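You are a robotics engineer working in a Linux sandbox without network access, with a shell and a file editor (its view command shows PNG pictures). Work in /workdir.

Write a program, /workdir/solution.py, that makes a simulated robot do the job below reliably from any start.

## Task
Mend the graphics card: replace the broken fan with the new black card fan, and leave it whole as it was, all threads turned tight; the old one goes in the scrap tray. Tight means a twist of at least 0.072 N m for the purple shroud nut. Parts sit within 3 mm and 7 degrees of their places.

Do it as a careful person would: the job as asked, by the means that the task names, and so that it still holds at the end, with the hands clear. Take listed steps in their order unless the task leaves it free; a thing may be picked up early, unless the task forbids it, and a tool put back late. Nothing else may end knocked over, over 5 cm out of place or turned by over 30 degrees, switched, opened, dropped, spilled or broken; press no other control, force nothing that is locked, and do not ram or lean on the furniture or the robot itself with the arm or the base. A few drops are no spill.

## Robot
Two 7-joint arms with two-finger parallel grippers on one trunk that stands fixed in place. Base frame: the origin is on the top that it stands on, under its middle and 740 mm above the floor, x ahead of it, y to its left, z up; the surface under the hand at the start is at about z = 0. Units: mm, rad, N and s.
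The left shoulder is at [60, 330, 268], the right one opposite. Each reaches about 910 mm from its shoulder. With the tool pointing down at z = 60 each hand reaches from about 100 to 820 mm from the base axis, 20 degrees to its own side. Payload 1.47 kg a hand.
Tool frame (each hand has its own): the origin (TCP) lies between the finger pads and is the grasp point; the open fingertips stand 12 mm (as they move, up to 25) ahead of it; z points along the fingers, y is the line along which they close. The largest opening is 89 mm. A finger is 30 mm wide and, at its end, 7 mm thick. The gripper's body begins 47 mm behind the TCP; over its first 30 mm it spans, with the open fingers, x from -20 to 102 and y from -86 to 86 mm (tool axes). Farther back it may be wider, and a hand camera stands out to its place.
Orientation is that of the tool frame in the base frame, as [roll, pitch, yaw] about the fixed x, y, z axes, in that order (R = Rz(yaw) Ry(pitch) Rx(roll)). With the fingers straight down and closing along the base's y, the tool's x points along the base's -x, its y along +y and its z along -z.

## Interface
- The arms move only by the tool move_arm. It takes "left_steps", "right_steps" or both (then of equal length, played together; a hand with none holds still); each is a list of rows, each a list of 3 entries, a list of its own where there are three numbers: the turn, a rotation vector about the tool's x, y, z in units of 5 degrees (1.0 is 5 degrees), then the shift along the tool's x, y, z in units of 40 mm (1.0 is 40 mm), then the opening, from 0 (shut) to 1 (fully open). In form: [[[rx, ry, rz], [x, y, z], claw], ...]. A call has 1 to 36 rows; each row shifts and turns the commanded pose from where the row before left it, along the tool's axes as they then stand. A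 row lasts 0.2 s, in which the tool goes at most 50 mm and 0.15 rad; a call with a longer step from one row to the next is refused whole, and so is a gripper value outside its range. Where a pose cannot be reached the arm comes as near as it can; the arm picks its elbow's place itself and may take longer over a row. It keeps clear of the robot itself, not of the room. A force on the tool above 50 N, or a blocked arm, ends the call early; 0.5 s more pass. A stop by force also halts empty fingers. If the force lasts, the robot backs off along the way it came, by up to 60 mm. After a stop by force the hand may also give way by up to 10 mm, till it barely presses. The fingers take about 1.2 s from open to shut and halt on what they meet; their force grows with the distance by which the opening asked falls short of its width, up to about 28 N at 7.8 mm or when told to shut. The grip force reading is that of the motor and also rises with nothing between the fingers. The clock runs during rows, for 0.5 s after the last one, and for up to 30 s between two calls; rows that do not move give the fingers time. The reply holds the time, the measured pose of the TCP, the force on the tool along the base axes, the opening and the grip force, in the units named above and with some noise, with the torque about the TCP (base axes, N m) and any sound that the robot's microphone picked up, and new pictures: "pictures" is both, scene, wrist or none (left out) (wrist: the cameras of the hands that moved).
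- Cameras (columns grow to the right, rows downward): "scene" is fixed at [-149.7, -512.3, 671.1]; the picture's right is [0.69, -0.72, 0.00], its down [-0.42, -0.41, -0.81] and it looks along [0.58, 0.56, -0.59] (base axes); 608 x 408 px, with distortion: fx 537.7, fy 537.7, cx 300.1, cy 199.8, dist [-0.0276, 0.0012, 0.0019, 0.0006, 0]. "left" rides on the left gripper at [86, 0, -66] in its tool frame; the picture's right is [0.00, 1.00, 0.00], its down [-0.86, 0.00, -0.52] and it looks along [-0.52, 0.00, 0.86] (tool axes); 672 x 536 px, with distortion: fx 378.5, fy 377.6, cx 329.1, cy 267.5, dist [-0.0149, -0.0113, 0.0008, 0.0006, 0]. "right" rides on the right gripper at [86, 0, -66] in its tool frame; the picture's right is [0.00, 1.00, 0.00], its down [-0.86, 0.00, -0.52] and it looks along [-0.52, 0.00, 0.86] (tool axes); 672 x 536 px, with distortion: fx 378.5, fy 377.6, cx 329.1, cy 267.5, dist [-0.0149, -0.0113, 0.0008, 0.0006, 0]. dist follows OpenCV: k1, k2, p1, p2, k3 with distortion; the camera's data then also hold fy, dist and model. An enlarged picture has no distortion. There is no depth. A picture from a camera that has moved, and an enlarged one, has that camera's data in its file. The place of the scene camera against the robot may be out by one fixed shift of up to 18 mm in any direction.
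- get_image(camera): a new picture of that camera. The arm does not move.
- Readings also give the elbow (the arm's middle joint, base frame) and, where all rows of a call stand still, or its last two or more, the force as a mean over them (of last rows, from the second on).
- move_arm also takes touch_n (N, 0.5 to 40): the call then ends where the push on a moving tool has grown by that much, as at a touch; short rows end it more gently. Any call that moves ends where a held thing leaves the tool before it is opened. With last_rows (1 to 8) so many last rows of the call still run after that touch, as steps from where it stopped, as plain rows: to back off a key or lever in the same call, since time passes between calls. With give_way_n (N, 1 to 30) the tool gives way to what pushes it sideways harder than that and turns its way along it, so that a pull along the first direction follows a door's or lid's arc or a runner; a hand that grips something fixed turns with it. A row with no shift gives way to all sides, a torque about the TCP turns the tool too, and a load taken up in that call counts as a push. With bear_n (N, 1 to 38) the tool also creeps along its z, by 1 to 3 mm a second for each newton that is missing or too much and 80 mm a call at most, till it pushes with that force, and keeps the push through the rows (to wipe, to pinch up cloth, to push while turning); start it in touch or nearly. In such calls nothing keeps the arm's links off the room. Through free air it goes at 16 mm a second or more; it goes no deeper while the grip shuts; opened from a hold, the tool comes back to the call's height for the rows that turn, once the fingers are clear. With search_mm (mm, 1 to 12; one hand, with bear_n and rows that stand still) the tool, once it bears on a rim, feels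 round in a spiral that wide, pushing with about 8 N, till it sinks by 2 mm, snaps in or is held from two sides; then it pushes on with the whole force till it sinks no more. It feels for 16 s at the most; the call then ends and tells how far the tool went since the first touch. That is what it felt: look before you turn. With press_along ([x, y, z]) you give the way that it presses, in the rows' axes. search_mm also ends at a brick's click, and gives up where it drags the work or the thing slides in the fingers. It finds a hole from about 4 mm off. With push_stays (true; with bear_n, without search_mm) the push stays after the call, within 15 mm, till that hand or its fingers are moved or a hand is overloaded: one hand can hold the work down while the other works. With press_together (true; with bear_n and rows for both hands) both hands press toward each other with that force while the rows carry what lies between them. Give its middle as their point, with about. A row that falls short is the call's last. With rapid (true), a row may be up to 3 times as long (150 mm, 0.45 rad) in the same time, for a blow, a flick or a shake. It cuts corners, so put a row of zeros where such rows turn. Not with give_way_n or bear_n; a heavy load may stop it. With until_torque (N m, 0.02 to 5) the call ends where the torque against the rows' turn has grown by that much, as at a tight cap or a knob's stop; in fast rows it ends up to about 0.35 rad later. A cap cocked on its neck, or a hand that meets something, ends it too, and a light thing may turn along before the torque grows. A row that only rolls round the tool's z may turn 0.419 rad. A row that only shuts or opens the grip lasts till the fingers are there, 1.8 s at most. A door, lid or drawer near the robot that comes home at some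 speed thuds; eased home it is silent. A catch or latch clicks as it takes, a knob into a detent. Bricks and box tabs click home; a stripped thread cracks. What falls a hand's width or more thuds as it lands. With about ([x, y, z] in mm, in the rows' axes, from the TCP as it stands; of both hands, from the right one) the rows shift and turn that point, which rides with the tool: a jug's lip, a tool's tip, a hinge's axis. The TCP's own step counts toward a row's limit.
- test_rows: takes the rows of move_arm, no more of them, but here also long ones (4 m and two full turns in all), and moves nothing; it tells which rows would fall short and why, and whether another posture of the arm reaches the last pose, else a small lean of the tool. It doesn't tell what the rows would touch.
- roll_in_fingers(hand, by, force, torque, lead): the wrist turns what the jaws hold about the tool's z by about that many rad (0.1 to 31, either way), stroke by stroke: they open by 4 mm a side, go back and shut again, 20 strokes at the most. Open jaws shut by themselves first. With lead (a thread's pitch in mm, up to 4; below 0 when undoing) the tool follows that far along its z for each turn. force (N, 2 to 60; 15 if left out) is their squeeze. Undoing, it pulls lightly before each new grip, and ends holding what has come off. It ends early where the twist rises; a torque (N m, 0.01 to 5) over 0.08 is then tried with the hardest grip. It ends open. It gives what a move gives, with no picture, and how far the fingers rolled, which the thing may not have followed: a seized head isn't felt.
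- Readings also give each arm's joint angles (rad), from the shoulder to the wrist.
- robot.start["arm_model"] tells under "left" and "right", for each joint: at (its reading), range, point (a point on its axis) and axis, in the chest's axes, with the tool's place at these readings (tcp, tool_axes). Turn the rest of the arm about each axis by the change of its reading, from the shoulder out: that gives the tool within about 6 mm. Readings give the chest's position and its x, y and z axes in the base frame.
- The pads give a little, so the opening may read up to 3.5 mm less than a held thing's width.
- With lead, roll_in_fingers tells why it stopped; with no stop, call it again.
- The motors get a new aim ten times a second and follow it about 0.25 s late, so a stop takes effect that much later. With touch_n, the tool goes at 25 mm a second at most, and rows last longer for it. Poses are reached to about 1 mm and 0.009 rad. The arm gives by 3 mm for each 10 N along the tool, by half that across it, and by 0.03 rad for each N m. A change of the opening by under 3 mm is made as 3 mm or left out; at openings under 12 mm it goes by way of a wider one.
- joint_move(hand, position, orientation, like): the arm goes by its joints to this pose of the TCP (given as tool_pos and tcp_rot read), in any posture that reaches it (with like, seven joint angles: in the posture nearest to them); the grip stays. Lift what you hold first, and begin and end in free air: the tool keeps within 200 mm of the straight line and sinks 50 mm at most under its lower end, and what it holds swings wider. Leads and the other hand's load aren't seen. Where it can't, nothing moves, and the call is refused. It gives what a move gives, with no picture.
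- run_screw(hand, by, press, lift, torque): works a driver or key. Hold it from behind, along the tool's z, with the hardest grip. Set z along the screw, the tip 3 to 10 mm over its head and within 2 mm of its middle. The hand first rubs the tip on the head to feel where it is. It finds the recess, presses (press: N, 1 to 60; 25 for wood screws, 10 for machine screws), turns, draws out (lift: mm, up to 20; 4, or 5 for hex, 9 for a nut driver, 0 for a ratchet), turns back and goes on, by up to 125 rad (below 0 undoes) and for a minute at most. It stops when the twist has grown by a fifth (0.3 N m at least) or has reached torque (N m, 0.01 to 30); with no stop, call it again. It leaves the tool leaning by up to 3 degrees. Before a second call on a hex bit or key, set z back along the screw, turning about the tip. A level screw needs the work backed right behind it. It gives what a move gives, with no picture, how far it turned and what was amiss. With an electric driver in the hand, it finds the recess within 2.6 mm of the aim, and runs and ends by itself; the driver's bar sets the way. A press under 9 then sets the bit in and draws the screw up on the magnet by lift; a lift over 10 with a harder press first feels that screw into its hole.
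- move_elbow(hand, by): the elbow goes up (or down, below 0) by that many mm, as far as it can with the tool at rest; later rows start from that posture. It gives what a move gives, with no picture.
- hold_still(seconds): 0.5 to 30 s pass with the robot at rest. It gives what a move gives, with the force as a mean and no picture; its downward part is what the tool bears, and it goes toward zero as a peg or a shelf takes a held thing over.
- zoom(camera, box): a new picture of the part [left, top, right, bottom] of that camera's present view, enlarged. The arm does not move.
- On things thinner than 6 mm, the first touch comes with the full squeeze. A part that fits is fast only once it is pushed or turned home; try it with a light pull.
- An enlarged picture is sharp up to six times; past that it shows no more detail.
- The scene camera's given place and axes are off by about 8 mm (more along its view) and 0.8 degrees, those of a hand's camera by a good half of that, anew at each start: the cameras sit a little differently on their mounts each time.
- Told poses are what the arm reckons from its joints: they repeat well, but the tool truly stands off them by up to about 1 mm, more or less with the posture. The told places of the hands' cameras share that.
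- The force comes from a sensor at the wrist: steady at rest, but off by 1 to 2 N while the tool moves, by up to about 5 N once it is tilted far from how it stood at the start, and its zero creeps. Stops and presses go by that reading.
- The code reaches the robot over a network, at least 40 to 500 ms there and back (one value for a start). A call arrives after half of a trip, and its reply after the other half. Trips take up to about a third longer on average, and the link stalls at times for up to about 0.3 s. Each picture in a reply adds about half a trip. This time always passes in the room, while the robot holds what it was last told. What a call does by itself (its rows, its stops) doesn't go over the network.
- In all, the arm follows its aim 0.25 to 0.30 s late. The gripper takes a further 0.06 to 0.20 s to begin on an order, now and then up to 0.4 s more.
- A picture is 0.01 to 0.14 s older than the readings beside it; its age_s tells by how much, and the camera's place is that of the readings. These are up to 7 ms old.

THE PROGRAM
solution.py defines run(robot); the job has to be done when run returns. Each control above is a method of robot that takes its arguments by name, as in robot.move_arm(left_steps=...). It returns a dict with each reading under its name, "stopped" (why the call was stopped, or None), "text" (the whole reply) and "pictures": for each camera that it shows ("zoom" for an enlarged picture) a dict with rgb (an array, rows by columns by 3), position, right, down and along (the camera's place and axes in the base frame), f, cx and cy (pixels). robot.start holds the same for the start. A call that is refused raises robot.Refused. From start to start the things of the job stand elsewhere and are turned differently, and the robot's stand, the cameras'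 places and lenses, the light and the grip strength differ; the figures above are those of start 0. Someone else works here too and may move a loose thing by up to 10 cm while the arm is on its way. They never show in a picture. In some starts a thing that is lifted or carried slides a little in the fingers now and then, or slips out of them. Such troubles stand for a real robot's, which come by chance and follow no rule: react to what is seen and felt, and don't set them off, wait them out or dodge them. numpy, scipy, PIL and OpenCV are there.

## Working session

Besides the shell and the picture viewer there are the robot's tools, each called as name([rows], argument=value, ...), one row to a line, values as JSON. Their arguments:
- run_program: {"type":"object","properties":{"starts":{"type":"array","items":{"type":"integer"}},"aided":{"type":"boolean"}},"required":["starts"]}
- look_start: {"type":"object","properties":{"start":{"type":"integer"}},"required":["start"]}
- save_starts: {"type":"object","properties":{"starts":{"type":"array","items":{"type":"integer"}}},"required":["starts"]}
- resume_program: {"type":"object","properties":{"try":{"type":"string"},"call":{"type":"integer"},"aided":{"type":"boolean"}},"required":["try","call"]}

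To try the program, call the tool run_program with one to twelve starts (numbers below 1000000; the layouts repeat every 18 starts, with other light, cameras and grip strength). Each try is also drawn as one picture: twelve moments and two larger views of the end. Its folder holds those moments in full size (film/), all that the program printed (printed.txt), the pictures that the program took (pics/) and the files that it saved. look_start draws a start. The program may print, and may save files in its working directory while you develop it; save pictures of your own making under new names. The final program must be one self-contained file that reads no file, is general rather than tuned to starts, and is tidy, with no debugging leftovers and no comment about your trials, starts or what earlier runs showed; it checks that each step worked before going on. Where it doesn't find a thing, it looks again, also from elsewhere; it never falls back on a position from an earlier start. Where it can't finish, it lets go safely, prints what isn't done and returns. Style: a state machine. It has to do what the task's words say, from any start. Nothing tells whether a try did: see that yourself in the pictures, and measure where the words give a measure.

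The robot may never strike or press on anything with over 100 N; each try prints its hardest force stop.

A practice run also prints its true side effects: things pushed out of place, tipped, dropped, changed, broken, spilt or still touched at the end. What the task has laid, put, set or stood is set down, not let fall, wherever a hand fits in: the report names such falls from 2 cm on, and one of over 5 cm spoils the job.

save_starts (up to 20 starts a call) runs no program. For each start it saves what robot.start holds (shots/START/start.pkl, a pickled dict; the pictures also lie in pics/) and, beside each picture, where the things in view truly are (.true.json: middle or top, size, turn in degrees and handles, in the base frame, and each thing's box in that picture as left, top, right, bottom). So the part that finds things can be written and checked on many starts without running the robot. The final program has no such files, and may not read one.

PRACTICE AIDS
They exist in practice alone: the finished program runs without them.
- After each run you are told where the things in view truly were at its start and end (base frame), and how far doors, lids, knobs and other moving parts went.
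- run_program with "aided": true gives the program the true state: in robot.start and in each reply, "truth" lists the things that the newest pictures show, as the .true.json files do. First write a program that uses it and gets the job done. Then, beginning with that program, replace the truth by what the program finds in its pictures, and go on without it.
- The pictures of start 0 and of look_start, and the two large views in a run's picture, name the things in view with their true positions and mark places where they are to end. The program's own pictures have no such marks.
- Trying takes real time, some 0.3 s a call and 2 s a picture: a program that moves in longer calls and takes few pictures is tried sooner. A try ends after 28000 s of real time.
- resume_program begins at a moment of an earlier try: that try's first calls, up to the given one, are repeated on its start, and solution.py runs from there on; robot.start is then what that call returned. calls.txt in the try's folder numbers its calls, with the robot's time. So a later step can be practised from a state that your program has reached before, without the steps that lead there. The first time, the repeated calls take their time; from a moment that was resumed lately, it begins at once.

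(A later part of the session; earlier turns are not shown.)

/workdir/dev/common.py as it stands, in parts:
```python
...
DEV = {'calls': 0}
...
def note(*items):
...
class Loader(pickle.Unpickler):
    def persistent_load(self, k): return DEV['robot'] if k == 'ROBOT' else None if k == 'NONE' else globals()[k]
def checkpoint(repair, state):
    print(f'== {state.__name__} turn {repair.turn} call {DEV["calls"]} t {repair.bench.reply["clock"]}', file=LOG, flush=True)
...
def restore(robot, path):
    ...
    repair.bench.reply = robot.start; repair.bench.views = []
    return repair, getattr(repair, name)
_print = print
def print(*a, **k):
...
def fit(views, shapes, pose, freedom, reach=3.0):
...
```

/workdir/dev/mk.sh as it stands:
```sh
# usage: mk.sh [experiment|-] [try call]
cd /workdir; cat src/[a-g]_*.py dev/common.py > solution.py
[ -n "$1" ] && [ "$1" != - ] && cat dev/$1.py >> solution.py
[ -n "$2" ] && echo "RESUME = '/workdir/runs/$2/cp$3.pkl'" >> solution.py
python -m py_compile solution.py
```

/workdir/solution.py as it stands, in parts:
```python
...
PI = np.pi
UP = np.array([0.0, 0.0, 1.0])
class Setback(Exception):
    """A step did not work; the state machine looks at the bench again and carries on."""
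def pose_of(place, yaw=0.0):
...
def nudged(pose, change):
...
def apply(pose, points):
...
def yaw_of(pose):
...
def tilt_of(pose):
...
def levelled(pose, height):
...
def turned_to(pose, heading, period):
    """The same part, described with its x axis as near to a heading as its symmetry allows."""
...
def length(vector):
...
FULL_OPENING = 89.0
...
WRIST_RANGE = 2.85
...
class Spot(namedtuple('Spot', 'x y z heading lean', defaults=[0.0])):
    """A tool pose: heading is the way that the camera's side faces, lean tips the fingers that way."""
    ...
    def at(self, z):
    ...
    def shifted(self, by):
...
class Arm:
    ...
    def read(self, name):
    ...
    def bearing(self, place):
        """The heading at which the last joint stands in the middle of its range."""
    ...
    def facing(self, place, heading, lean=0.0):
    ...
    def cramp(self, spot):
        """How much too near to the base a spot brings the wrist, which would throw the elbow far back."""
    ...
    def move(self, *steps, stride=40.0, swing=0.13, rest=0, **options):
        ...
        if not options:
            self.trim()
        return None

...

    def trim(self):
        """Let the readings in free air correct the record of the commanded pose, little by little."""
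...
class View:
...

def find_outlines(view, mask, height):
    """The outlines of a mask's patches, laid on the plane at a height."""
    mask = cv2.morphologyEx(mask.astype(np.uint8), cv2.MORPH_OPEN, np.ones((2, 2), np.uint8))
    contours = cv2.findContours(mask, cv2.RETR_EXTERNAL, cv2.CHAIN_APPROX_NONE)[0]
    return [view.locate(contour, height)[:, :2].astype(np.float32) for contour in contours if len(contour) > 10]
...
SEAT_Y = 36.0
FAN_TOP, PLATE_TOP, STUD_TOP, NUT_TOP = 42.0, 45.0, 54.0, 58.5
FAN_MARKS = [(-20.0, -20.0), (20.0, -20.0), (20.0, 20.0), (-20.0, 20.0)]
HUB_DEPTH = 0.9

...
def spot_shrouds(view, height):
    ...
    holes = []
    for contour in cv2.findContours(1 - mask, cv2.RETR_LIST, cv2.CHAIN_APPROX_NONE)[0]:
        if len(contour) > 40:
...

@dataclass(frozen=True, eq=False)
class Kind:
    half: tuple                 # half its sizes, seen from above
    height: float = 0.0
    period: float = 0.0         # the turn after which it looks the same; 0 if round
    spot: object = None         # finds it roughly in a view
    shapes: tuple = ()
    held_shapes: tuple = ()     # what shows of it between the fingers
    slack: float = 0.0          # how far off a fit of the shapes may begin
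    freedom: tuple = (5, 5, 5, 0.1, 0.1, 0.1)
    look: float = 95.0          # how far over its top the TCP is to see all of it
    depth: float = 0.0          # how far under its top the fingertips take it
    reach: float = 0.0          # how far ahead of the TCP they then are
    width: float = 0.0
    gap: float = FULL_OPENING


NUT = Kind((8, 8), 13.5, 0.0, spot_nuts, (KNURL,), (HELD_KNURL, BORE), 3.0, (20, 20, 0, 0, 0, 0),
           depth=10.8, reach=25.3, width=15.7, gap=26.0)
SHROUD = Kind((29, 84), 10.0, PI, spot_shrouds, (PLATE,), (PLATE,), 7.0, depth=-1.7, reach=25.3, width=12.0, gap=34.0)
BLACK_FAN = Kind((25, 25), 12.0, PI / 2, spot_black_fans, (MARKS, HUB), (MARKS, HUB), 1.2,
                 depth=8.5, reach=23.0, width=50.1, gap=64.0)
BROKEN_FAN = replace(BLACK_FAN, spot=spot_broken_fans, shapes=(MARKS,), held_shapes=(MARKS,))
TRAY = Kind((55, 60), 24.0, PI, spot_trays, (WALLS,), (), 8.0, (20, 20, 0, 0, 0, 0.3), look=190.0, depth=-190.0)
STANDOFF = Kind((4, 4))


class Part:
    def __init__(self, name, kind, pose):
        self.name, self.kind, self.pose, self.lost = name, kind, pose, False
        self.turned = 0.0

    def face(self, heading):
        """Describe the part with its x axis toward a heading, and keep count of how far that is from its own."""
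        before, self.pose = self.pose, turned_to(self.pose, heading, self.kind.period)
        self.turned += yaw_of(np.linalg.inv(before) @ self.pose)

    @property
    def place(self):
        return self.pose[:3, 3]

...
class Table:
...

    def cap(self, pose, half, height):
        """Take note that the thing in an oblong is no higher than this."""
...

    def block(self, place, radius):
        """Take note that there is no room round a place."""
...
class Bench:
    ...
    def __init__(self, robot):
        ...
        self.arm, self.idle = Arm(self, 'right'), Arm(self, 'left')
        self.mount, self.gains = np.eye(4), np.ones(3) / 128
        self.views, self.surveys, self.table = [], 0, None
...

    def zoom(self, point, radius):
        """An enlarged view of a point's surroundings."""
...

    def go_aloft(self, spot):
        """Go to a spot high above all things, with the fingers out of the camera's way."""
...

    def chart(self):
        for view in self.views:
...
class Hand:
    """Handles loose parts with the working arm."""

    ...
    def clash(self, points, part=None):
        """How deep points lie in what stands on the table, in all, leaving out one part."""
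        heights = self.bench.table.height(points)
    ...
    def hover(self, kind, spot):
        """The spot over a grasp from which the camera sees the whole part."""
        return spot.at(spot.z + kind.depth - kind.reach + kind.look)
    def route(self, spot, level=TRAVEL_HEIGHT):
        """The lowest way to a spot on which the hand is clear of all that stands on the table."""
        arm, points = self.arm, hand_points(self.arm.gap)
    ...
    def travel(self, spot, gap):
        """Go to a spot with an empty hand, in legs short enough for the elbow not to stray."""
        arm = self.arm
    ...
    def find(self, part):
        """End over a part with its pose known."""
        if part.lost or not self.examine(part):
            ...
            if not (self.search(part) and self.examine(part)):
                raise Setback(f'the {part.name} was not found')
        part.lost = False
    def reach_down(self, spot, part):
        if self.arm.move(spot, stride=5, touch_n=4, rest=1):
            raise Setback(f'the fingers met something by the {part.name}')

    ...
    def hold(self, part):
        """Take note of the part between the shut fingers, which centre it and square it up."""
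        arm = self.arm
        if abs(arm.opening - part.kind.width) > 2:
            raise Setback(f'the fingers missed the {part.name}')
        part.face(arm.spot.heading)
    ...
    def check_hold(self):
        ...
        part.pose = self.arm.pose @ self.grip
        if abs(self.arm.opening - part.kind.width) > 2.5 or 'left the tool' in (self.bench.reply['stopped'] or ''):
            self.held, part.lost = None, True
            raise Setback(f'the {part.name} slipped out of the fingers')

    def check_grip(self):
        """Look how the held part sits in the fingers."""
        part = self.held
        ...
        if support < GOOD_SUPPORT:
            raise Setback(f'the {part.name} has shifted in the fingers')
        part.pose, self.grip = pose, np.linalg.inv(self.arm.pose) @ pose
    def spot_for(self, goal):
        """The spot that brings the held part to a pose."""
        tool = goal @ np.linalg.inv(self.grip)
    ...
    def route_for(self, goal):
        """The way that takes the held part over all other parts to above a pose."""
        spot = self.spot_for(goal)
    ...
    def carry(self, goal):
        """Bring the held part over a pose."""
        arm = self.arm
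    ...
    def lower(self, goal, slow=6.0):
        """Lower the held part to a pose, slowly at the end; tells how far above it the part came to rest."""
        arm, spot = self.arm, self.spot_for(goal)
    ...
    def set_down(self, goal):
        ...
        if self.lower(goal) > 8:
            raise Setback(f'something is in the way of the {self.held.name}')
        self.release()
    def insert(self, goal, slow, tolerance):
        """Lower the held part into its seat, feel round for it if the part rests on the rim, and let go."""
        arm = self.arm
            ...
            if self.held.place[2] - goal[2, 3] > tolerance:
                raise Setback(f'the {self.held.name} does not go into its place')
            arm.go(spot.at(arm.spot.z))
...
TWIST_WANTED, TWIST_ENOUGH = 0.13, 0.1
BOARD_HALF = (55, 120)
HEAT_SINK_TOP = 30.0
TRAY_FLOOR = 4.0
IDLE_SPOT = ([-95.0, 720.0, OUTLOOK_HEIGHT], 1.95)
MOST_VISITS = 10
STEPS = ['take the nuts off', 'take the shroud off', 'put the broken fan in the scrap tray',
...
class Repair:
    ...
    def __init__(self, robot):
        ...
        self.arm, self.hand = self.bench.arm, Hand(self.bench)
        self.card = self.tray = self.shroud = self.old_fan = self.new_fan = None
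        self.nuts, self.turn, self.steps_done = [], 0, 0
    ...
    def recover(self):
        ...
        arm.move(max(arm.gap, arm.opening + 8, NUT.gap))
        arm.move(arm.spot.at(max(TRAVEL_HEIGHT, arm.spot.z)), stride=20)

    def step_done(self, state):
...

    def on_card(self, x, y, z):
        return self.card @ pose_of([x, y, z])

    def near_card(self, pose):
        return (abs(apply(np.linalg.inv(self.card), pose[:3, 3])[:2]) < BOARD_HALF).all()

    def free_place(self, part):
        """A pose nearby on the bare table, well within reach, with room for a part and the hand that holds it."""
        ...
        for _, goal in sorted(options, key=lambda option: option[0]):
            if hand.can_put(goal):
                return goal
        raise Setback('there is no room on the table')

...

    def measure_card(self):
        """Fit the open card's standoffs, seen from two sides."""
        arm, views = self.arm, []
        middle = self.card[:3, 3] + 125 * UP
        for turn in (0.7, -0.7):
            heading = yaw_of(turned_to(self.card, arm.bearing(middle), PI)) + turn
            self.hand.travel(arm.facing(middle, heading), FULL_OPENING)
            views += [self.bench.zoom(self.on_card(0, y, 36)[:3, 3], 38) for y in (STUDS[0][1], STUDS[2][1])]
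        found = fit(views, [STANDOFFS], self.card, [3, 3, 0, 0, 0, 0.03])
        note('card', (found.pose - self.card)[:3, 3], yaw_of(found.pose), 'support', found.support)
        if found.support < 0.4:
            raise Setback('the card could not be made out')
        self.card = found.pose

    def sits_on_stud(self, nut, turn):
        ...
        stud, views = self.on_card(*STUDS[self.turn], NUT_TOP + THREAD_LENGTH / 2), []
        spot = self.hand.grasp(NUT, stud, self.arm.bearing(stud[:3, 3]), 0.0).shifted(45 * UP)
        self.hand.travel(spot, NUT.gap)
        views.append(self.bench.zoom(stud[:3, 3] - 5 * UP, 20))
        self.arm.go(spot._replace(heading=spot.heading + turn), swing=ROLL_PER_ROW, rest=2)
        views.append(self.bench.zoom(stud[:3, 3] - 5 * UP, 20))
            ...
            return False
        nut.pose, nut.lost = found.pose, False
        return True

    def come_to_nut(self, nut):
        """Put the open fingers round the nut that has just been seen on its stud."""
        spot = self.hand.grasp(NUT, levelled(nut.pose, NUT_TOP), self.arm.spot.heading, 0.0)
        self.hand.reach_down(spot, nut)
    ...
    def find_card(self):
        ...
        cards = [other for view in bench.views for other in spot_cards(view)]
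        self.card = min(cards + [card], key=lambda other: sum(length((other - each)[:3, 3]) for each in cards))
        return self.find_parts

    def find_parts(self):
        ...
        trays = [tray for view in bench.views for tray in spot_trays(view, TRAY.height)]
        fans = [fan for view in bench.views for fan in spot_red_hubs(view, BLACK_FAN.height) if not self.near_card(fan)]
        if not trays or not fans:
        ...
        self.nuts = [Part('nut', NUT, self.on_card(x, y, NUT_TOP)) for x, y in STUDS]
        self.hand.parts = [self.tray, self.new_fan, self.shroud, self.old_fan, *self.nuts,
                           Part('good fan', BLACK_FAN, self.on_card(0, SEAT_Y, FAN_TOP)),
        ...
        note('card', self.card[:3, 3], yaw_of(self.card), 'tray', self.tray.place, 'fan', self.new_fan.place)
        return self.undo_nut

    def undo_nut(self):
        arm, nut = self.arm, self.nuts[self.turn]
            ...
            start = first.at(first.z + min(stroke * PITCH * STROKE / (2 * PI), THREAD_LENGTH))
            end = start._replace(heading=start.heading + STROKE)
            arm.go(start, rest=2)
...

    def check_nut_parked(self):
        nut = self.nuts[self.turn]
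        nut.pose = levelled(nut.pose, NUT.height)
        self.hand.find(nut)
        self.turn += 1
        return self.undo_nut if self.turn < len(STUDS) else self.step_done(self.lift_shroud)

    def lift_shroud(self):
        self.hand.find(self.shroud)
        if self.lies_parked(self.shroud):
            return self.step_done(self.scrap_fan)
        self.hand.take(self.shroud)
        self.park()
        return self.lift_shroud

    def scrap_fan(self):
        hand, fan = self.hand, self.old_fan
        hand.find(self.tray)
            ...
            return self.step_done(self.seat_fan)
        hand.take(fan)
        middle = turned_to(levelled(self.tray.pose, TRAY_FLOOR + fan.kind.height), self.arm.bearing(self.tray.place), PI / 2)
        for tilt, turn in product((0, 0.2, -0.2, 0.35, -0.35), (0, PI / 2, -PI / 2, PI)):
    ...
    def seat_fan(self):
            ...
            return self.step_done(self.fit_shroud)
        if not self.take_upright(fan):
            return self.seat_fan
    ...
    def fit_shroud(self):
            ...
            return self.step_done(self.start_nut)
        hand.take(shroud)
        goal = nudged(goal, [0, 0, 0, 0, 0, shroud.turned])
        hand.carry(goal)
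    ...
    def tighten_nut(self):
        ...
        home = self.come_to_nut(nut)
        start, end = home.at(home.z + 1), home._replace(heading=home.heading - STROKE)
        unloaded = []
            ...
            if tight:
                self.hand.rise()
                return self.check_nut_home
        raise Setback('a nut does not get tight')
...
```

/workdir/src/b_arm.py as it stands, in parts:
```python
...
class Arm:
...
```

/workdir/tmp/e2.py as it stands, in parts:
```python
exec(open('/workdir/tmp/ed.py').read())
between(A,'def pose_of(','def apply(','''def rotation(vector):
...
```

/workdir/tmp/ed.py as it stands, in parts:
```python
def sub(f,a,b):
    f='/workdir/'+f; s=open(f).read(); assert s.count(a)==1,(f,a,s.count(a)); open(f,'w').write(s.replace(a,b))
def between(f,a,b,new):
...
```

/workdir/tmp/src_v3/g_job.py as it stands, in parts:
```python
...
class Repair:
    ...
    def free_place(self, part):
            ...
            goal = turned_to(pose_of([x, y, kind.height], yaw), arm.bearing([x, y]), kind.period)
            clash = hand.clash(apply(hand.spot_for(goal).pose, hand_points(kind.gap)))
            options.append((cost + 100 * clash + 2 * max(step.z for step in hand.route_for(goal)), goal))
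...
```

```bash
cd /workdir && cat > tmp/e3.py <<'E'
exec(open('/workdir/tmp/ed.py').read())
sub(B,'            self.trim()\n','            self.trim(at_rest=rest > 1)\n')
f='/workdir/'+B; s=open(f).read(); s=s[:s.index('    def trim(self):')]+'''    def trim(self, at_rest):
        """Let the readings in free air correct the record of the commanded pose: little by little, unless it is far out."""
        error = np.linalg.inv(self.aim) @ self.pose
        change = np.r_[error[:3, 3], Rotation.from_matrix(error[:3, :3]).as_rotvec()]
        close = length(change[:3]) < 3 and length(change[3:]) < 0.02
        if self.opening < self.gap + 4 and (close or at_rest and length(self.force) < 3):
            self.trust = min(self.trust + 1, 8) if close else 1
            self.aim = nudged(self.aim, change / self.trust)


'''; open(f,'w').write(s)

f='/workdir/'+D; s=open(f).read(); s=s[:s.index('@dataclass(frozen=True')]+'''@dataclass(frozen=True, eq=False)
class Kind:
    blocks: tuple               # x, y, half sizes and top of the blocks that it is made of; the first spans all
    height: float = 0.0
    period: float = 0.0         # the turn after which it looks the same; 0 if round
    spot: object = None         # finds it roughly in a view
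    shapes: tuple = ()
    held_shapes: tuple = ()     # what shows of it between the fingers
    slack: float = 0.0          # how far off a fit of the shapes may begin
    freedom: tuple = (5, 5, 5, 0.1, 0.1, 0.1)
    falls: tuple = ()           # turns about its middle into the ways that it may lie after a fall
    look: float = 95.0          # how far over its top the TCP is to see all of it
    depth: float = 0.0          # how far under its top the fingertips take it
    reach: float = 0.0          # how far ahead of the TCP they then are
    asides: tuple = (0,)        # how far from their middle it may sit
    widths: tuple = ()
    gap: float = FULL_OPENING

    @property
    def half(self):
        return self.blocks[0][2:4]

    @property
    def corners(self):
        return [(x, y, 0) for x, y in product(*np.outer(self.half, (1, -1)))]

    def tumbled(self, pose, turn):
        middle = pose_of(-self.height / 2 * UP)
        return nudged(pose @ middle, [0, 0, 0, *turn]) @ np.linalg.inv(middle)


NUT = Kind(((0, 0, 7, 7, 0),), 13.5, 0.0, spot_nuts, (KNURL,), (HELD_KNURL, BORE), 3.0, (5, 5, 5, 0.3, 0.3, 0),
           falls=((PI, 0, 0), *np.c_[circle(0, 0, PI / 2, 12)[0], np.zeros(12)]),
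           depth=10.8, reach=25.3, asides=(0, -9, 9), widths=(11.5, 21.0), gap=26.0)
SHROUD = Kind(((0, 0, 29, 84, 0), (0, 0, 24, 6, 9)), 10.0, PI, spot_shrouds, (PLATE,), (PLATE,), 7.0,
              falls=tuple(product((-0.3, 0, 0.3), (-0.4, 0, 0.4), [0])), depth=-1.7, reach=25.3, widths=(10.0, 14.0), gap=34.0)
BLACK_FAN = Kind(((0, 0, 25, 25, 0),), 12.0, PI / 2, spot_black_fans, (MARKS, HUB), (MARKS, HUB), 1.2,
                 depth=8.5, reach=23.0, widths=(48.0, 52.0), gap=64.0)
BROKEN_FAN = replace(BLACK_FAN, spot=spot_broken_fans, shapes=(MARKS,), held_shapes=(MARKS,))
TRAY = Kind(((0, 0, 55, 60, TRAY_FLOOR - 24), *((x, 0, 1.5, 60, 0) for x in (-53.5, 53.5)), *((0, y, 55, 1.5, 0) for y in (-58.5, 58.5))),
            24.0, PI, spot_trays, (WALLS,), (), 8.0, (20, 20, 0, 0, 0, 0.3), look=190.0, depth=-190.0)
FIXTURE = Kind(((0, 0, 60, 125, 5), (0, 0, 40, 95, 16), (0, 0, 28, 84, 30), *((x, y, 3, 3, STUD_TOP) for x, y in STUDS)), period=PI)


class Part:
    def __init__(self, name, kind, pose):
        self.name, self.kind, self.pose, self.lost = name, kind, pose, False
        self.slope = self.turned = 0.0

    def seen_at(self, pose):
        """A round part is described as if it stood upright about its middle, with x toward the side that its top leans to."""
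        self.slope, self.lost = tilt_of(pose), False
        if self.kind.period:
            self.pose = turned_to(pose, yaw_of(self.pose), self.kind.period)
        else:
            half = self.kind.height / 2 * UP
            self.pose = pose_of(apply(pose, -half) + half, np.arctan2(pose[1, 2], pose[0, 2]))

    def face(self, heading):
        """Describe the part with its x axis toward a heading, and keep count of how far that is from its own."""
        before, self.pose = self.pose, turned_to(self.pose, heading, self.kind.period)
        self.turned += yaw_of(np.linalg.inv(before) @ self.pose)

    @property
    def place(self):
        return self.pose[:3, 3]

    @property
    def stands_on_table(self):
        return abs(self.place[2] - self.kind.height) < 2.5 and self.slope < (0.08 if self.kind.period else 0.3)

    def distance(self, points):
        """How far points lie beside the part, seen from above."""
        local = (points - self.place) @ rotation(yaw_of(self.pose) * UP)
        return length(np.maximum(abs(local[..., :2]) - self.kind.half, 0))

    def height(self, points):
        """How high the part stands at or next to these points."""
        local, blocks = (points - self.place) @ rotation(yaw_of(self.pose) * UP)[:, :2], np.array(self.kind.blocks)
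        inside = (abs(local[:, None] - blocks[:, :2]) < blocks[:, 2:4] + 2).all(-1)
        return (inside * (self.place[2] + blocks[:, 4] + local @ self.pose[2, :2, None])).max(1)

    def miss(self, goal):
        """How far the part's worst corner lies from where it would be at a pose."""
        pose = turned_to(self.pose, yaw_of(goal), self.kind.period)
        return length(apply(pose, self.kind.corners) - apply(goal, self.kind.corners)).max()


'''; open(f,'w').write(s)
sub(D,'FAN_TOP, PLATE_TOP, STUD_TOP, NUT_TOP = 42.0, 45.0, 54.0, 58.5\n','FAN_TOP, PLATE_TOP, STUD_TOP, NUT_TOP = 42.0, 45.0, 54.0, 58.5\nTRAY_FLOOR = 4.0\n')
sub(C,'''def find_outlines(view, mask, height):''','''def cross_sight(views, places):
    """The point on both lines from two views' eyes through a place each, and by how much the lines miss it."""
    eyes = np.array([view.eye for view in views])
    rays = places - eyes
    ends = eyes + rays * np.linalg.lstsq(rays.T * [1, -1], eyes[1] - eyes[0], rcond=None)[0][:, None]
    return ends.mean(0), length(ends[1] - ends[0])


def find_outlines(view, mask, height):''')
sub(C,'cv2.RETR_EXTERNAL','cv2.RETR_LIST')

between(E,'    def cap(self','    def block(','''    def leave_out(self, part):
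        """Take a part whose shape is known out of the heights."""
        self.heights[part.distance(self.cells) < 24] = 0

''')
between(E,'    def go_aloft(','    def chart(','''    def outlooks(self):
        """Go to one place after another to look straight down on the table, each time round to somewhat other places."""
        arm = self.arm
        shift = 45 * min(self.rounds, 1) * np.array([np.cos(2.4 * self.rounds), np.sin(2.4 * self.rounds), 0])
        self.rounds += 1
        for x, y, heading in OUTLOOKS:
            if arm.spot.z < OUTLOOK_HEIGHT - 1:
                arm.move(arm.spot.at(OUTLOOK_HEIGHT))
            arm.jump(arm.facing([x, y, OUTLOOK_HEIGHT] + shift, heading, CAMERA_DOWN))
            arm.go(FULL_OPENING, rest=2)
            picture = self.robot.get_image(camera='right')['pictures']['right']
            if self.gains is None:
                self.gains = TABLE_COLOUR / np.median(picture['rgb'][:330].reshape(-1, 3), 0)
            yield View(picture, self.mount, self.gains)

    def survey(self):
        self.views = list(self.outlooks())

''')
between(E,'        self.mount, self.gains = np.eye(4), np.ones(3) / 128','    def zoom(','''        self.mount, self.gains = np.eye(4), None
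        self.views, self.rounds, self.table = [], 0, None
        self.lens = robot.start['pictures']['right']
        self.camera = np.linalg.inv(self.arm.pose) @ View(self.lens, self.mount, 1.0).told

''')
E
python tmp/e3.py
cat > src/f_hand.py <<'E'
# ---------------------------------------------------------------- finding, taking and putting parts

TRAVEL_HEIGHT = 105.0
CARRY_CLEARANCE = 66.0
ROBOT_FRONT = 110.0
LEANS = (0.0, -0.2, 0.2, -0.35, 0.35, -0.5, 0.5)
IN_HAND = (2, 0.5, 1.5, 0.01, 0.1, 0.02)
GOOD_SUPPORT = 0.55

Grasp = namedtuple('Grasp', 'cost spot clash plain')


def hand_points(gap):
    """Points of the fingers, the linkages, the camera and the wrist, in the tool frame."""
    tips = product(np.linspace(-15, 15, 5), np.outer(gap / 2 + np.array([0, 4, 8]), (1, -1)).ravel(), [24])
    links = [(x, side * (gap / 2 + out), z) for out, z in ((16, -10), (35, -30), (50, -50)) for x in (-20, 0, 20) for side in (1, -1)]
    wrist = product((-50, 0), (-45, 0, 45), (-110, -160, -210, -260))
    return np.array([*tips, *links, *wrist, *product((80, 112), (-22, 22), [-48])], float)


class Hand:
    """Handles loose parts with the working arm."""

    def __init__(self, bench):
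        self.bench, self.arm = bench, bench.arm
        self.parts, self.failed = [], []
        self.held = self.grip = None

    def others(self, part):
        return [other for other in self.parts if other is not part and other is not self.held and not other.lost]

    def clash(self, points, part=None):
        """How deep points lie in what stands on the table, in all, leaving out one part."""
        heights = np.max([self.bench.table.height(points), *(other.height(points) for other in self.others(part))], 0)
        return np.maximum(heights - points[:, 2], 0).sum()

    def route(self, spot, level=TRAVEL_HEIGHT):
        """The lowest way to a spot on which the hand is clear of all that stands on the table."""
        arm, points = self.arm, hand_points(self.arm.gap + 12)
        for level in np.arange(level, OUTLOOK_HEIGHT, 40):
            ends = [end.at(max(level, arm.spot.z, spot.z)) for end in (arm.spot, spot)]
            swept = np.concatenate([apply(Spot(*step).pose, points) for step in np.linspace(*ends, 20)])
            if not self.clash(swept[swept[:, 0] > ROBOT_FRONT]):
                break
        return arm.route(spot, level)

    def travel(self, spot, gap):
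        """Go to a spot with an empty hand, in legs short enough for the elbow not to stray."""
        arm = self.arm
        level = max(step.z for step in self.route(spot))
        way = np.subtract(spot, arm.spot)
        for stop in np.linspace(arm.spot, spot, int(max(length(way[:2]) / 200, abs(way[3]) / 2.4)) + 2)[1:-1]:
            arm.go(gap, *arm.route(Spot(*stop).at(level), level))
            arm.straighten()
        arm.go(gap, *arm.route(spot, level), rest=2)
        arm.straighten()

    # ------------------------------------------------------------ grasps

    def fingers_at(self, kind, pose, lean=0.0, aside=0.0):
        """The spot at which the fingers close along a part's y axis, with the part that far aside of their middle."""
        raised = 15 * abs(np.sin(lean)) + aside * np.sin(lean) - kind.depth
        tips = nudged(nudged(pose, [0, 0, raised, 0, -lean, 0]), [0, 0, 0, PI, 0, 0])
        return self.arm.spot_of(tips @ pose_of([-aside, 0, -kind.reach]))

    def hover(self, kind, spot):
        """The spot over a grasp from which the camera sees the whole part."""
        return spot.at(spot.z + kind.depth - kind.reach + kind.look)

    def choose_grasp(self, part, turns=None, leans=LEANS, asides=None):
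        """The plainest grasp that is within reach and keeps the hand clear of other things, or None."""
        arm, kind, options, points = self.arm, part.kind, [], hand_points(part.kind.gap)
        for turn, lean, aside in product(turns or np.arange(0, 6.2, kind.period or PI / 12), leans, asides or kind.asides):
            spot = self.fingers_at(kind, nudged(part.pose, [0, 0, 0, 0, 0, turn]), lean, aside)
            if arm.roll(spot) < WRIST_RANGE and lean * aside <= 0:
                clash = self.clash(apply(spot.pose, points), part)
                tried = sum(length(np.subtract(spot, other) * [1, 1, 1, 20, 50, 50]) < 6 for other in self.failed)
                cost = 3 * clash + 100 * tried + arm.cramp(spot) + 100 * abs(lean) + abs(aside) + arm.roll(spot)
                options.append(Grasp(cost, spot, clash, not lean and not aside))
        return next((grasp for grasp in sorted(options)[:60]
                     if arm.reaches(*self.route(self.hover(kind, grasp.spot)), grasp.spot)), None)

    def reach_down(self, spot, part):
        """Lower the open fingers round a part. They may meet what it lies on a little early."""
        arm = self.arm
        if arm.move(spot, stride=5, touch_n=4, rest=1):
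            if arm.place[2] > spot.z + 3:
                raise Setback(f'the fingers met something by the {part.name}')
            arm.go(spot.at(arm.place[2] + 1))

    def take(self, part, grasp):
        if grasp is None:
            raise Setback(f'the {part.name} is out of reach')
        if self.arm.spot != self.hover(part.kind, grasp.spot):
            self.travel(self.hover(part.kind, grasp.spot), part.kind.gap)
        self.failed.append(grasp.spot)
        self.reach_down(grasp.spot, part)
        self.arm.go(0, rest=1)
        self.hold(part)
        self.failed.pop()

    def hold(self, part):
        """Take note of the part between the shut fingers, which centre it and square it up."""
        arm = self.arm
        if not part.kind.widths[0] < arm.opening < part.kind.widths[1]:
            raise Setback(f'the fingers missed the {part.name}')
        part.face(arm.spot.heading)
        grip = np.linalg.inv(arm.pose) @ part.pose
        self.held, self.grip = part, pose_of(grip[:3, 3] * [1, 0, 1])
        self.grip[:3, :3] = Rotation.from_euler('xy', [PI, np.arctan2(-grip[2, 0], grip[0, 0])]).as_matrix()
        note('grip', grip[:3, 3], 'opening', arm.opening, 'spot', np.array(arm.spot))

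    # ------------------------------------------------------------ finding

    def could_be(self, part, view, pose):
        """Whether what a view shows at a pose is neither another part of this kind nor a picture on something tall."""
        place = pose[:3, 3]
        others = [view.locate(view.project(other.place), place[2])[0] for other in self.others(part) if other.kind is part.kind]
        return all(length(other - place) > 9 for other in others) and self.bench.table.height(place) < 60

    def guesses(self, part, views):
        """Rough poses of a part in two views: where both agree, else where each alone puts it."""
        spotted = [[pose for pose in part.kind.spot(view, part.place[2]) if self.could_be(part, view, pose)][:4] for view in views]
        agreed = []
        for pair in product(*spotted):
            place, gap = cross_sight(views, [pose[:3, 3] for pose in pair])
            if gap < 0.3 * max(part.kind.half) + 1 and part.kind.freedom[2] and 0 < place[2] < 90:
                agreed += [pose_of(place - pose[:3, 3]) @ pose for pose in pair]
        return agreed or sum(spotted, [])

    def make_out(self, part, views):
        """The best fit of a part to two views: as it should lie, and failing that, as it may lie after a fall."""
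        kind, guesses = part.kind, self.guesses(part, views)
        fits = [fit(views, kind.shapes, pose, kind.freedom, kind.slack) for pose in [*guesses, part.pose]]
        if max(found.support for found in fits) < 0.9:
            fits += [fit(views, kind.shapes, kind.tumbled(pose, turn), kind.freedom, kind.slack) for pose, turn in product(guesses, kind.falls)]
        fits = [found for found in fits if self.could_be(part, views[1], found.pose) and 0 < found.pose[2, 3] + 3 < 90]
        best = max(fits, key=lambda found: found.support, default=Fit(part.pose, 0))
        return fit(views, kind.shapes, best.pose, kind.freedom, kind.slack) if best.support else best

    def examine(self, part):
        """Go over where a part was last seen and look at it from two sides; tells whether it is there."""
        arm, kind = self.arm, part.kind
        for _ in range(3):
            grasp, views = self.choose_grasp(part), []
            if grasp is None:
                return False
            over = self.hover(kind, grasp.spot)
            beside = min((over.spun(0.8), over.spun(-0.8)),
                         key=lambda spot: self.clash(apply(spot.pose, hand_points(kind.gap))) + arm.roll(spot))
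            for spot in (beside, over):
                self.travel(spot, kind.gap)
                views.append(self.bench.zoom(part.place, 1.3 * max(kind.half) + 15 + 25 * part.lost))
            pose, support = self.make_out(part, views)
            note('sight', part.name, pose[:3, 3], 'off', (pose - part.pose)[:3, 3], 'tilt', tilt_of(pose), 'support', support)
            if support < GOOD_SUPPORT:
                return False
            before, was_lost = part.pose, part.lost
            part.seen_at(pose)
            if not was_lost and length(part.place - before[:3, 3]) < 8:
                return True
        return False

    def search(self, part):
        """Look down on the table from all round, closely where a part was last, and examine what may be it."""
        bench, kind, last, tried = self.bench, part.kind, levelled(part.pose, part.kind.height), []
        tiles = last[:3, 3] + list(product((-110, 0, 110), (-110, 0, 110), [0]))
        for whole in bench.outlooks():
            views = [*(bench.zoom(tile, 60 + 1.2 * max(kind.half)) for tile in tiles if whole.shows(whole.project(tile))), whole]
            leads = [pose for view in views for pose in kind.spot(view, kind.height) if self.could_be(part, view, pose)]
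            for lead in sorted(leads, key=lambda pose: length((pose - last)[:3, 3])):
                if all(length(lead[:3, 3] - place) > 20 for place in tried):
                    note('lead', part.name, lead[:3, 3])
                    tried.append(lead[:3, 3])
                    part.pose, part.lost = turned_to(lead, yaw_of(last), kind.period), True
                    if self.examine(part):
                        return True
        part.pose, part.lost = last, True
        return False

    def find(self, part):
        """End over a part with its pose known."""
        if (part.lost or not self.examine(part)) and not self.search(part):
            raise Setback(f'the {part.name} was not found')

    # ------------------------------------------------------------ carrying

    def check_hold(self):
        part = self.held
        part.pose = self.arm.pose @ self.grip
        if self.arm.opening < part.kind.widths[0] - 1 or 'left the tool' in (self.bench.reply['stopped'] or ''):
            self.held, part.lost = None, True
            raise Setback(f'the {part.name} slipped out of the fingers')

    def check_grip(self):
        """Look how the held part sits in the fingers."""
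        part = self.held
        pose, support = fit([self.bench.zoom(part.place, 1.2 * max(part.kind.half) + 7)], part.kind.held_shapes, part.pose, IN_HAND)
        change = np.linalg.inv(part.pose) @ pose
        note('slid', part.name, change[:3, 3], Rotation.from_matrix(change[:3, :3]).as_rotvec(), 'support', support)
        if support < GOOD_SUPPORT:
            raise Setback(f'the {part.name} has shifted in the fingers')
        part.pose, self.grip = pose, np.linalg.inv(self.arm.pose) @ pose

    def spot_for(self, goal):
        """The spot that brings the held part to a pose."""
        return self.arm.spot_of(goal @ np.linalg.inv(self.grip))

    def route_for(self, goal):
        """The way that takes the held part over all other parts to above a pose."""
        kind, spot = self.held.kind, self.spot_for(goal)
        feet = apply(self.grip, kind.corners - kind.height * UP)
        level = CARRY_CLEARANCE + max(end.z - apply(end.pose, feet)[:, 2].min() for end in (self.arm.spot, spot))
        return self.route(spot.at(level), level)

    def can_put(self, goal):
        return self.arm.reaches(*self.route_for(goal), self.spot_for(goal))

    def carry(self, goal):
        """Bring the held part over a pose."""
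        arm = self.arm
        try:
            arm.go(arm.spot.at(max(self.route_for(goal)[-1].z, arm.spot.z)), stride=10)
            arm.go(*self.route_for(goal), stride=18, rest=2)
        finally:
            self.check_hold()

    def lower(self, goal, slow=6.0):
        """Lower the held part to a pose, slowly at the end; tells how far above it the part came to rest."""
        arm, spot = self.arm, self.spot_for(goal)
        arm.move(spot.at(arm.spot.z))
        self.check_hold()
        stopped = arm.move(spot.at(spot.z + slow), stride=5, touch_n=4)
        self.check_hold()
        if not stopped:
            arm.move(spot.at(spot.z - 6), stride=1.5, touch_n=2.5, rest=2)
            self.check_hold()
        note('lowered', self.held.place - goal[:3, 3], arm.force)
        return self.held.place[2] - goal[2, 3]

    def set_down(self, goal):
        self.carry(goal)
        if self.lower(goal) > 8:
            raise Setback(f'something is in the way of the {self.held.name}')
        self.release()

    def insert(self, goal, slow, tolerance):
        """Lower the held part into its seat, feel round for it if the part rests on the rim, and let go."""
        arm = self.arm
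        if self.lower(goal, slow) > tolerance:
            spot = arm.spot
            arm.move(spot, bear_n=6, search_mm=3, press_along=(-UP @ spot.pose[:3, :3]).tolist())
            self.check_hold()
            note('felt', self.held.place - goal[:3, 3], arm.force, self.bench.reply['stopped'])
            if self.held.place[2] - goal[2, 3] > tolerance:
                raise Setback(f'the {self.held.name} does not go into its place')
            arm.go(spot.at(arm.spot.z))
            self.check_hold()
        self.release()

    def release(self):
        gap, self.held = self.held.kind.gap, None
        self.arm.go(gap, rest=1)
        self.rise()

    def rise(self):
        self.arm.move(self.arm.spot.at(max(TRAVEL_HEIGHT, self.arm.spot.z)), stride=20, rest=2)


E
cat > tmp/e4.py <<'E'
exec(open('/workdir/tmp/ed.py').read())
sub(G,'''BOARD_HALF = (55, 120)
HEAT_SINK_TOP = 30.0
TRAY_FLOOR = 4.0
''','TIPPING = 1.1\n')
sub(G,'MOST_VISITS = 10','MOST_VISITS = 12')
sub(G,'''        arm.move(arm.spot.at(max(TRAVEL_HEIGHT, arm.spot.z)), stride=20)
''','        hand.rise()\n')
sub(G,'self.card = self.tray =','self.fixture = self.tray =')
sub(G,'''    def on_card(self, x, y, z):
        return self.card @ pose_of([x, y, z])

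    def near_card(self, pose):
        return (abs(apply(np.linalg.inv(self.card), pose[:3, 3])[:2]) < BOARD_HALF).all()
''','''    def on_card(self, x, y, z):
        return self.fixture.pose @ pose_of([x, y, z])
''')
between(G,'    def free_place(','    def measure_card(','''    def free_places(self, part):
        """Places on the bare table with room for a part, and its yaw there: the nearest and handiest first."""
        arm, table, kind = self.arm, self.bench.table, part.kind
        cells, places = table.cells[::3, ::3].reshape(-1, 3), []
        radii = length(cells[:, :2] - arm.base)
        awkward = 3 * np.maximum([140 - table.elbow_room(cells), abs(radii - 400) - 130, 170 - cells[:, 0]], 0).sum(0)
        for yaw in yaw_of(self.fixture.pose) + np.array([0, PI / 2] if kind is SHROUD else [0]):
            points = cells[:, None] + np.outer(np.linspace(-1, 1, 7), rotation(yaw * UP)[:, 1] * (kind.half[1] - kind.half[0]))
            rooms = np.min([table.room(points), *(other.distance(points) for other in self.hand.others(part))], 0).min(1) - kind.half[0]
            costs = length(cells - part.place) + 5 * np.maximum(38 - rooms, 0) + awkward
            fits = (rooms > 22) & (radii > 235) & (cells[:, 0] > ROBOT_FRONT)
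            places += [(cost, x, y, yaw) for cost, (x, y, _) in zip(costs[fits], cells[fits])]
        return sorted(places)[:250]

    def park(self, tipping=0.0):
        """Set the held part down on the table. To tip it, the fingers lean toward the arm's base or to a side."""
        arm, hand, kind, options = self.arm, self.hand, self.hand.held.kind, []
        for (cost, x, y, yaw), turn in product(self.free_places(hand.held), (-2.6, -1.9, 1.9, 2.6) if tipping else [0]):
            goal = turned_to(pose_of([x, y, kind.height + 2.5 * tipping], yaw), arm.bearing([x, y]) + turn, kind.period)
            goal = kind.tumbled(goal, [0, -tipping, 0])
            if not hand.clash(apply(hand.spot_for(goal).at(hand.spot_for(goal).z + 2).pose, hand_points(kind.gap + 12))):
                options.append((cost + 2 * max(step.z for step in hand.route_for(goal)), goal))
        goal = next((goal for _, goal in sorted(options, key=lambda option: option[0]) if hand.can_put(goal)), None)
        if goal is None:
            raise Setback('there is no room on the table')
        note('park', hand.held.name, goal[:3, 3], np.array(hand.spot_for(goal)))
        hand.set_down(goal)

    def move_to_table(self, part):
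        """Move a part that has just been found to the bare table. A nut that has fallen over is tipped toward upright."""
        hand = self.hand
        if part.kind is NUT and part.slope > 0.7:
            grasp = hand.choose_grasp(part, turns=None if part.slope > 2.6 else (0, -0.27, 0.27), leans=[0], asides=[-9])
            if grasp and not grasp.clash:
                hand.take(part, grasp)
                return self.park(TIPPING)
        hand.take(part, hand.choose_grasp(part))
        self.park()

    def take_plainly(self, part):
        """Take a part that has just been found, squarely from the table. Failing that, only move it to an easier place."""
        grasp = self.hand.choose_grasp(part)
        if part.stands_on_table and grasp and grasp.plain:
            self.hand.take(part, grasp)
        else:
            self.move_to_table(part)
        return self.hand.held is not None

''')
sub(G,'''        middle = self.card[:3, 3] + 125 * UP
        for turn in (0.7, -0.7):
            heading = yaw_of(turned_to(self.card, arm.bearing(middle), PI)) + turn
''','''        middle = card.place + 125 * UP
        for turn in (0.7, -0.7):
            heading = yaw_of(turned_to(card.pose, arm.bearing(middle), PI)) + turn
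''')
sub(G,'''        arm, views = self.arm, []
''','''        arm, card, views = self.arm, self.fixture, []
''')
sub(G,'[STANDOFFS], self.card,','[STANDOFFS], card.pose,')
sub(G,'(found.pose - self.card)[:3, 3]','(found.pose - card.pose)[:3, 3]')
sub(G,'        self.card = found.pose\n','        card.pose = found.pose\n')
sub(G,'''        spot = self.hand.grasp(NUT, stud, self.arm.bearing(stud[:3, 3]), 0.0).shifted(45 * UP)
''','''        spot = self.hand.fingers_at(NUT, pose_of(stud[:3, 3] + 45 * UP, self.arm.bearing(stud[:3, 3])))
''')
sub(G,'spot._replace(heading=spot.heading + turn)','spot.spun(turn)')
sub(G,'        nut.pose, nut.lost = found.pose, False\n','        nut.seen_at(found.pose)\n')
sub(G,'self.hand.grasp(NUT, levelled(nut.pose, NUT_TOP), self.arm.spot.heading, 0.0)','self.hand.fingers_at(NUT, pose_of([*nut.place[:2], NUT_TOP], self.arm.spot.heading))')
sub(G,'''        self.card = min(cards + [card], key=lambda other: sum(length((other - each)[:3, 3]) for each in cards))
''','''        card = min(cards + [card], key=lambda other: sum(length((other - each)[:3, 3]) for each in cards))
        self.fixture = Part('card', FIXTURE, card)
''')
sub(G,'if not self.near_card(fan)]','if self.fixture.distance(fan[:3, 3])]')
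between(G,"        self.hand.parts = [self.tray","        return self.undo_nut\n\n    def undo_nut","""        good_fan = Part('good fan', BLACK_FAN, self.on_card(0, SEAT_Y, FAN_TOP))
        self.hand.parts = [self.fixture, self.tray, self.new_fan, self.shroud, self.old_fan, good_fan, *self.nuts]
        bench.chart()
        for part in (self.fixture, self.tray, self.new_fan):
            bench.table.leave_out(part)
        note('card', self.fixture.place, yaw_of(self.fixture.pose), 'tray', self.tray.place, 'fan', self.new_fan.place)
""")
sub(G,'start._replace(heading=start.heading + STROKE)','start.spun(STROKE)')
sub(G,'home._replace(heading=home.heading - STROKE)','home.spun(-STROKE)')
between(G,'    def check_nut_parked(','    def scrap_fan(','''    def check_nut_parked(self):
        nut = self.nuts[self.turn]
        self.hand.find(nut)
        if not nut.stands_on_table:
            self.move_to_table(nut)
            return self.check_nut_parked
        self.turn += 1
        return self.undo_nut if self.turn < len(STUDS) else self.step_done(self.lift_shroud)

    def lift_shroud(self):
        self.hand.find(self.shroud)
        if self.shroud.stands_on_table:
            return self.step_done(self.scrap_fan)
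        self.move_to_table(self.shroud)
        return self.lift_shroud

''')
sub(G,'        hand.take(fan)\n','        hand.take(fan, hand.choose_grasp(fan))\n')
sub(G,'self.take_upright(fan)','self.take_plainly(fan)')
sub(G,'        hand.take(shroud)\n','        if not self.take_plainly(shroud):\n            return self.fit_shroud\n')
sub(G,'''        nut.pose = levelled(nut.pose, NUT.height)
        hand.find(nut)
        if not self.take_upright(nut):''','''        hand.find(nut)
        if not self.take_plainly(nut):''')
sub(G,'''            if hand.can_put(goal):
                hand.set_down(goal)
                return self.scrap_fan''','''            if hand.can_put(goal):
                hand.set_down(goal)
                return self.scrap_fan''')
# old checkpoints
sub('dev/common.py',"    return repair, getattr(repair, name)\n","""    if hasattr(repair, 'card'):
        r, h, b = repair, repair.hand, repair.bench
        r.fixture = Part('card', FIXTURE, r.__dict__.pop('card')); h.failed = []; b.rounds = 1
        h.parts = [r.fixture] + [p for p in h.parts if p.name != 'stud']
        for p in h.parts: p.slope = 0.0
        for p in (r.fixture, r.tray): b.table.leave_out(p)
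        if r.arm.spot[4]: r.arm.spot = Spot.of(r.arm.aim, r.arm.spot.heading)
    return repair, getattr(repair, name)
""")
sub('dev/common.py',"else globals()[k]\n","else globals().get(k)\n")
E
python tmp/e4.py && sh dev/mk.sh - 028_start130 76 && python -m pyflakes solution.py 2>&1 | head; grep -n 'self.card' src/*.py
```

```text
python3.13: No module named pyflakes
```

```bash
cd /workdir && python - <<'E'
exec(open('/workdir/tmp/ed.py').read())
sub(G,'hand.spot_for(goal).at(hand.spot_for(goal).z + 2).pose','hand.spot_for(goal).pose')
E
cat > dev/e_stop.py <<'E'
class Stop(Exception): pass
_checkpoint = checkpoint
def checkpoint(repair, state):
    _checkpoint(repair, state)
    key = (repair.steps_done, repair.turn)
    if DEV.setdefault('key', key) != key: raise Stop
E
sh dev/mk.sh e_stop 028_start130 76
```

```text
(no output)
```

resume_program(try="028_start130", call=76)

```text
start 130: the program ran to its end; ended at 255 s after 50 calls; force stops 0; side effects: none; picture: runs/030_start130/film.png
truly, at the start (base frame, mm): black card fan middle [280.0, -64.0, 36.0], turned -90.0 degrees; black card fan middle [347.0, -311.0, 6.0], turned 37.0 degrees; white fan shroud middle [280.0, -100.0, 45.0], turned -90.0 degrees; purple shroud nut middle [259.0, -24.0, 52.0], turned -90.0 degrees; purple shroud nut middle [301.0, -24.0, 52.0], turned -90.0 degrees; purple shroud nut middle [259.0, -176.0, 52.0], turned -90.0 degrees; purple shroud nut middle [301.0, -176.0, 52.0], turned -90.0 degrees; broken fan middle [280.0, -136.0, 36.0], turned -90.0 degrees; scrap tray top [265.0, 130.0, 4.0], turned -90.0 degrees; graphics card leaflet middle [563.0, -144.0, 133.0], turned -85.0 degrees; scrap tray middle [265.0, 130.0, 12.0], turned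 -90.0 degrees; twin fan card middle [280.0, -100.0, 34.0], turned -90.0 degrees; blue controller card middle [340.0, 363.0, 36.0], turned -90.0 degrees
truly, at the end (base frame, mm): black card fan middle [280.0, -64.0, 36.0], turned -90.0 degrees; white fan shroud middle [280.0, -100.0, 45.0], turned -90.0 degrees; purple shroud nut middle [259.0, -24.0, 52.0], turned -90.0 degrees; purple shroud nut middle [301.0, -24.0, 52.0], turned -90.0 degrees; purple shroud nut middle [179.0, 35.0, 7.0], turned -156.0 degrees; purple shroud nut middle [301.0, -176.0, 52.0], turned -90.0 degrees; broken fan middle [280.0, -136.0, 36.0], turned -90.0 degrees; scrap tray top [265.0, 130.0, 4.0], turned -90.0 degrees; scrap tray middle [265.0, 130.0, 12.0], turned -90.0 degrees; twin fan card middle [280.0, -100.0, 34.0], turned -90.0 degrees; yellow backup module middle [230.0, 345.0, 20.0], turned -90.0 degrees; blue controller card middle [340.0, 363.0, 36.0], turned -90.0 degrees; black cage fan middle [185.0, 415.0, 22.0], turned -90.0 degrees; black cage fan middle [240.0, 415.0, 22.0], turned -90.0 degrees; graphics card leaflet middle [563.0, -144.0, 133.0], turned -85.0 degrees; white air filter middle [315.0, 460.0, 35.0], turned -90.0 degrees
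EXCEPTION Stop()
```

```bash
cd /workdir && grep -v '^ *File\|^    \|Traceback' runs/030_start130/log.txt | cut -c1-220; cut -c1-200 runs/030_start130/trace.txt | sed -n '14,34p'
```

```text
== check_nut_parked turn 0 call 76 t 169.1
   89 lead nut [146.29 -61.57 13.50]
   93 elbow 0.707 [32.0, -409.1, 554.1] [-0.09 0.37 0.30]
   97 sight nut [151.08 -66.52 6.16] off [4.79 -4.94 -7.34] tilt 1.554 support 0.855
   102 sight nut [151.00 -65.93 7.99] off [5.27 -3.54 -4.80] tilt 1.537 support 0.982
   106 elbow 0.482 [25.1, -408.8, 553.0] [0.10 0.02 0.19]
   109 grip [-9.22 0.22 14.80] opening 14.800 spot [154.00 -65.22 29.01 -0.39 -0.00 0.00]
   110 park nut [181.01 35.14 12.56] [190.01 35.36 27.50 3.17 -0.03 1.10]
   116 lowered [0.68 -0.26 -0.99] [2.20 0.60 -1.80]
== check_nut_parked turn 0 call 118 t 244.2
   122 elbow 0.529 [209.0, -211.1, 495.9] [0.06 -0.40 -0.36]
   126 sight nut [178.71 34.97 13.40] off [-2.98 0.08 1.83] tilt 0.141 support 0.775
== undo_nut turn 1 call 126 t 254.9
<run_path>.Stop
!! 126 EXCEPTION Stop()
107 move_arm 214.7 [154.1, -65.1, 109.8] [1.185, -0.473, 0.047, 2.857, 0.033, 0.756, 1.595] [25.1, -408.8, 553.0] 25.5 [0.11, 0.11, -0.01] [-0.01, 0.03, 0.0]
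108 move_arm 219.2 [154.3, -65.2, 29.1] [1.164, -0.155, 0.075, 2.918, 0.035, 0.379, 1.595] [59.0, -323.0, 566.1] 25.5 [0.2, 0.0, -0.1] [0.0, 0.03, 0.0]
109 move_arm 221.0 [154.3, -65.1, 29.3] [1.164, -0.157, 0.073, 2.918, 0.035, 0.379, 1.595] [59.0, -323.0, 566.1] 14.8 [-0.03, 0.08, 0.13] [0.02, -0.01, 0.0]
111 move_arm 224.9 [153.6, -65.6, 94.3] [1.161, -0.426, 0.079, 2.878, 0.052, 0.688, 1.583] [27.1, -396.2, 556.0] 14.8 [0.0, -0.2, -0.1] [0.03, 0.02, -0.01]
112 move_arm 232.9 [189.7, 35.6, 94.8] [1.045, 0.553, -0.262, 1.943, 0.773, 1.667, -2.765] [171.1, -166.2, 490.8] 14.8 [2.2, 0.2, -2.1] [0.07, 0.48, 0.04]
113 move_arm 234.0 [189.7, 35.4, 94.9] [1.045, 0.553, -0.264, 1.944, 0.773, 1.665, -2.763] [171.1, -166.2, 490.8] 14.8 [2.3, 0.58, -2.42] [0.05, 0.51, 0.08]
114 move_arm 235.0 [189.7, 35.4, 94.9] [1.045, 0.553, -0.264, 1.944, 0.773, 1.665, -2.763] [171.1, -166.2, 490.8] 14.8 [2.34, 0.53, -2.41] [0.04, 0.51, 0.09]
115 move_arm 238.4 [190.6, 35.2, 33.7] [1.042, 0.698, -0.25, 1.911, 0.805, 1.59, -2.843] [186.0, -139.9, 460.0] 14.8 [2.4, 0.3, -2.2] [0.05, 0.5, 0.05]
116 move_arm 240.5 [190.7, 35.1, 26.5] [1.037, 0.717, -0.243, 1.904, 0.806, 1.581, -2.85] [189.2, -138.1, 455.0] 14.8 [2.2, 0.6, -1.8] [0.04, 0.53, 0.1]
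117 move_arm 242.1 [190.7, 35.0, 26.4] [1.037, 0.717, -0.243, 1.904, 0.806, 1.58, -2.85] [189.2, -138.1, 455.0] 25.8 [2.17, 0.53, -2.24] [0.04, 0.51, 0.1]
118 move_arm 244.2 [190.2, 34.9, 105.1] [1.023, 0.527, -0.241, 1.946, 0.759, 1.672, -2.744] [170.1, -173.0, 496.1] 25.8 [2.07, 0.43, -2.12] [0.05, 0.52, 0.07]
120 move_arm 247.8 [190.8, 35.6, 106.4] [1.11, 0.543, -0.344, 1.937, 0.794, 1.709, -1.969] [162.1, -164.0, 494.0] 25.8 [2.23, 0.52, -2.38] [0.03, 0.46, 0.11]
121 joint_move 249.1 [190.5, 34.5, 106.7] [0.923, 0.513, -0.129, 1.951, 0.724, 1.644, -1.915] [179.9, -183.0, 497.9] 25.8 [2.3, 0.7, -2.3] [0.03, 0.52, 0.11]
122 joint_move 250.4 [190.6, 34.7, 106.3] [0.616, 0.522, 0.215, 1.963, 0.616, 1.559, -1.817] [209.0, -211.1, 495.9] 25.8 [2.4, 0.4, -2.5] [0.05, 0.53, 0.06]
123 move_arm 251.6 [190.6, 34.7, 106.3] [0.618, 0.522, 0.211, 1.963, 0.616, 1.56, -1.819] [209.0, -211.1, 495.9] 25.8 [2.32, 0.39, -2.42] [0.04, 0.52, 0.09]
125 move_arm 254.9 [190.8, 34.8, 106.7] [0.497, 0.532, 0.346, 1.974, 0.571, 1.522, -2.583] [220.1, -223.1, 495.1] 25.8 [2.32, 0.65, -2.37] [0.05, 0.5, 0.07]
```

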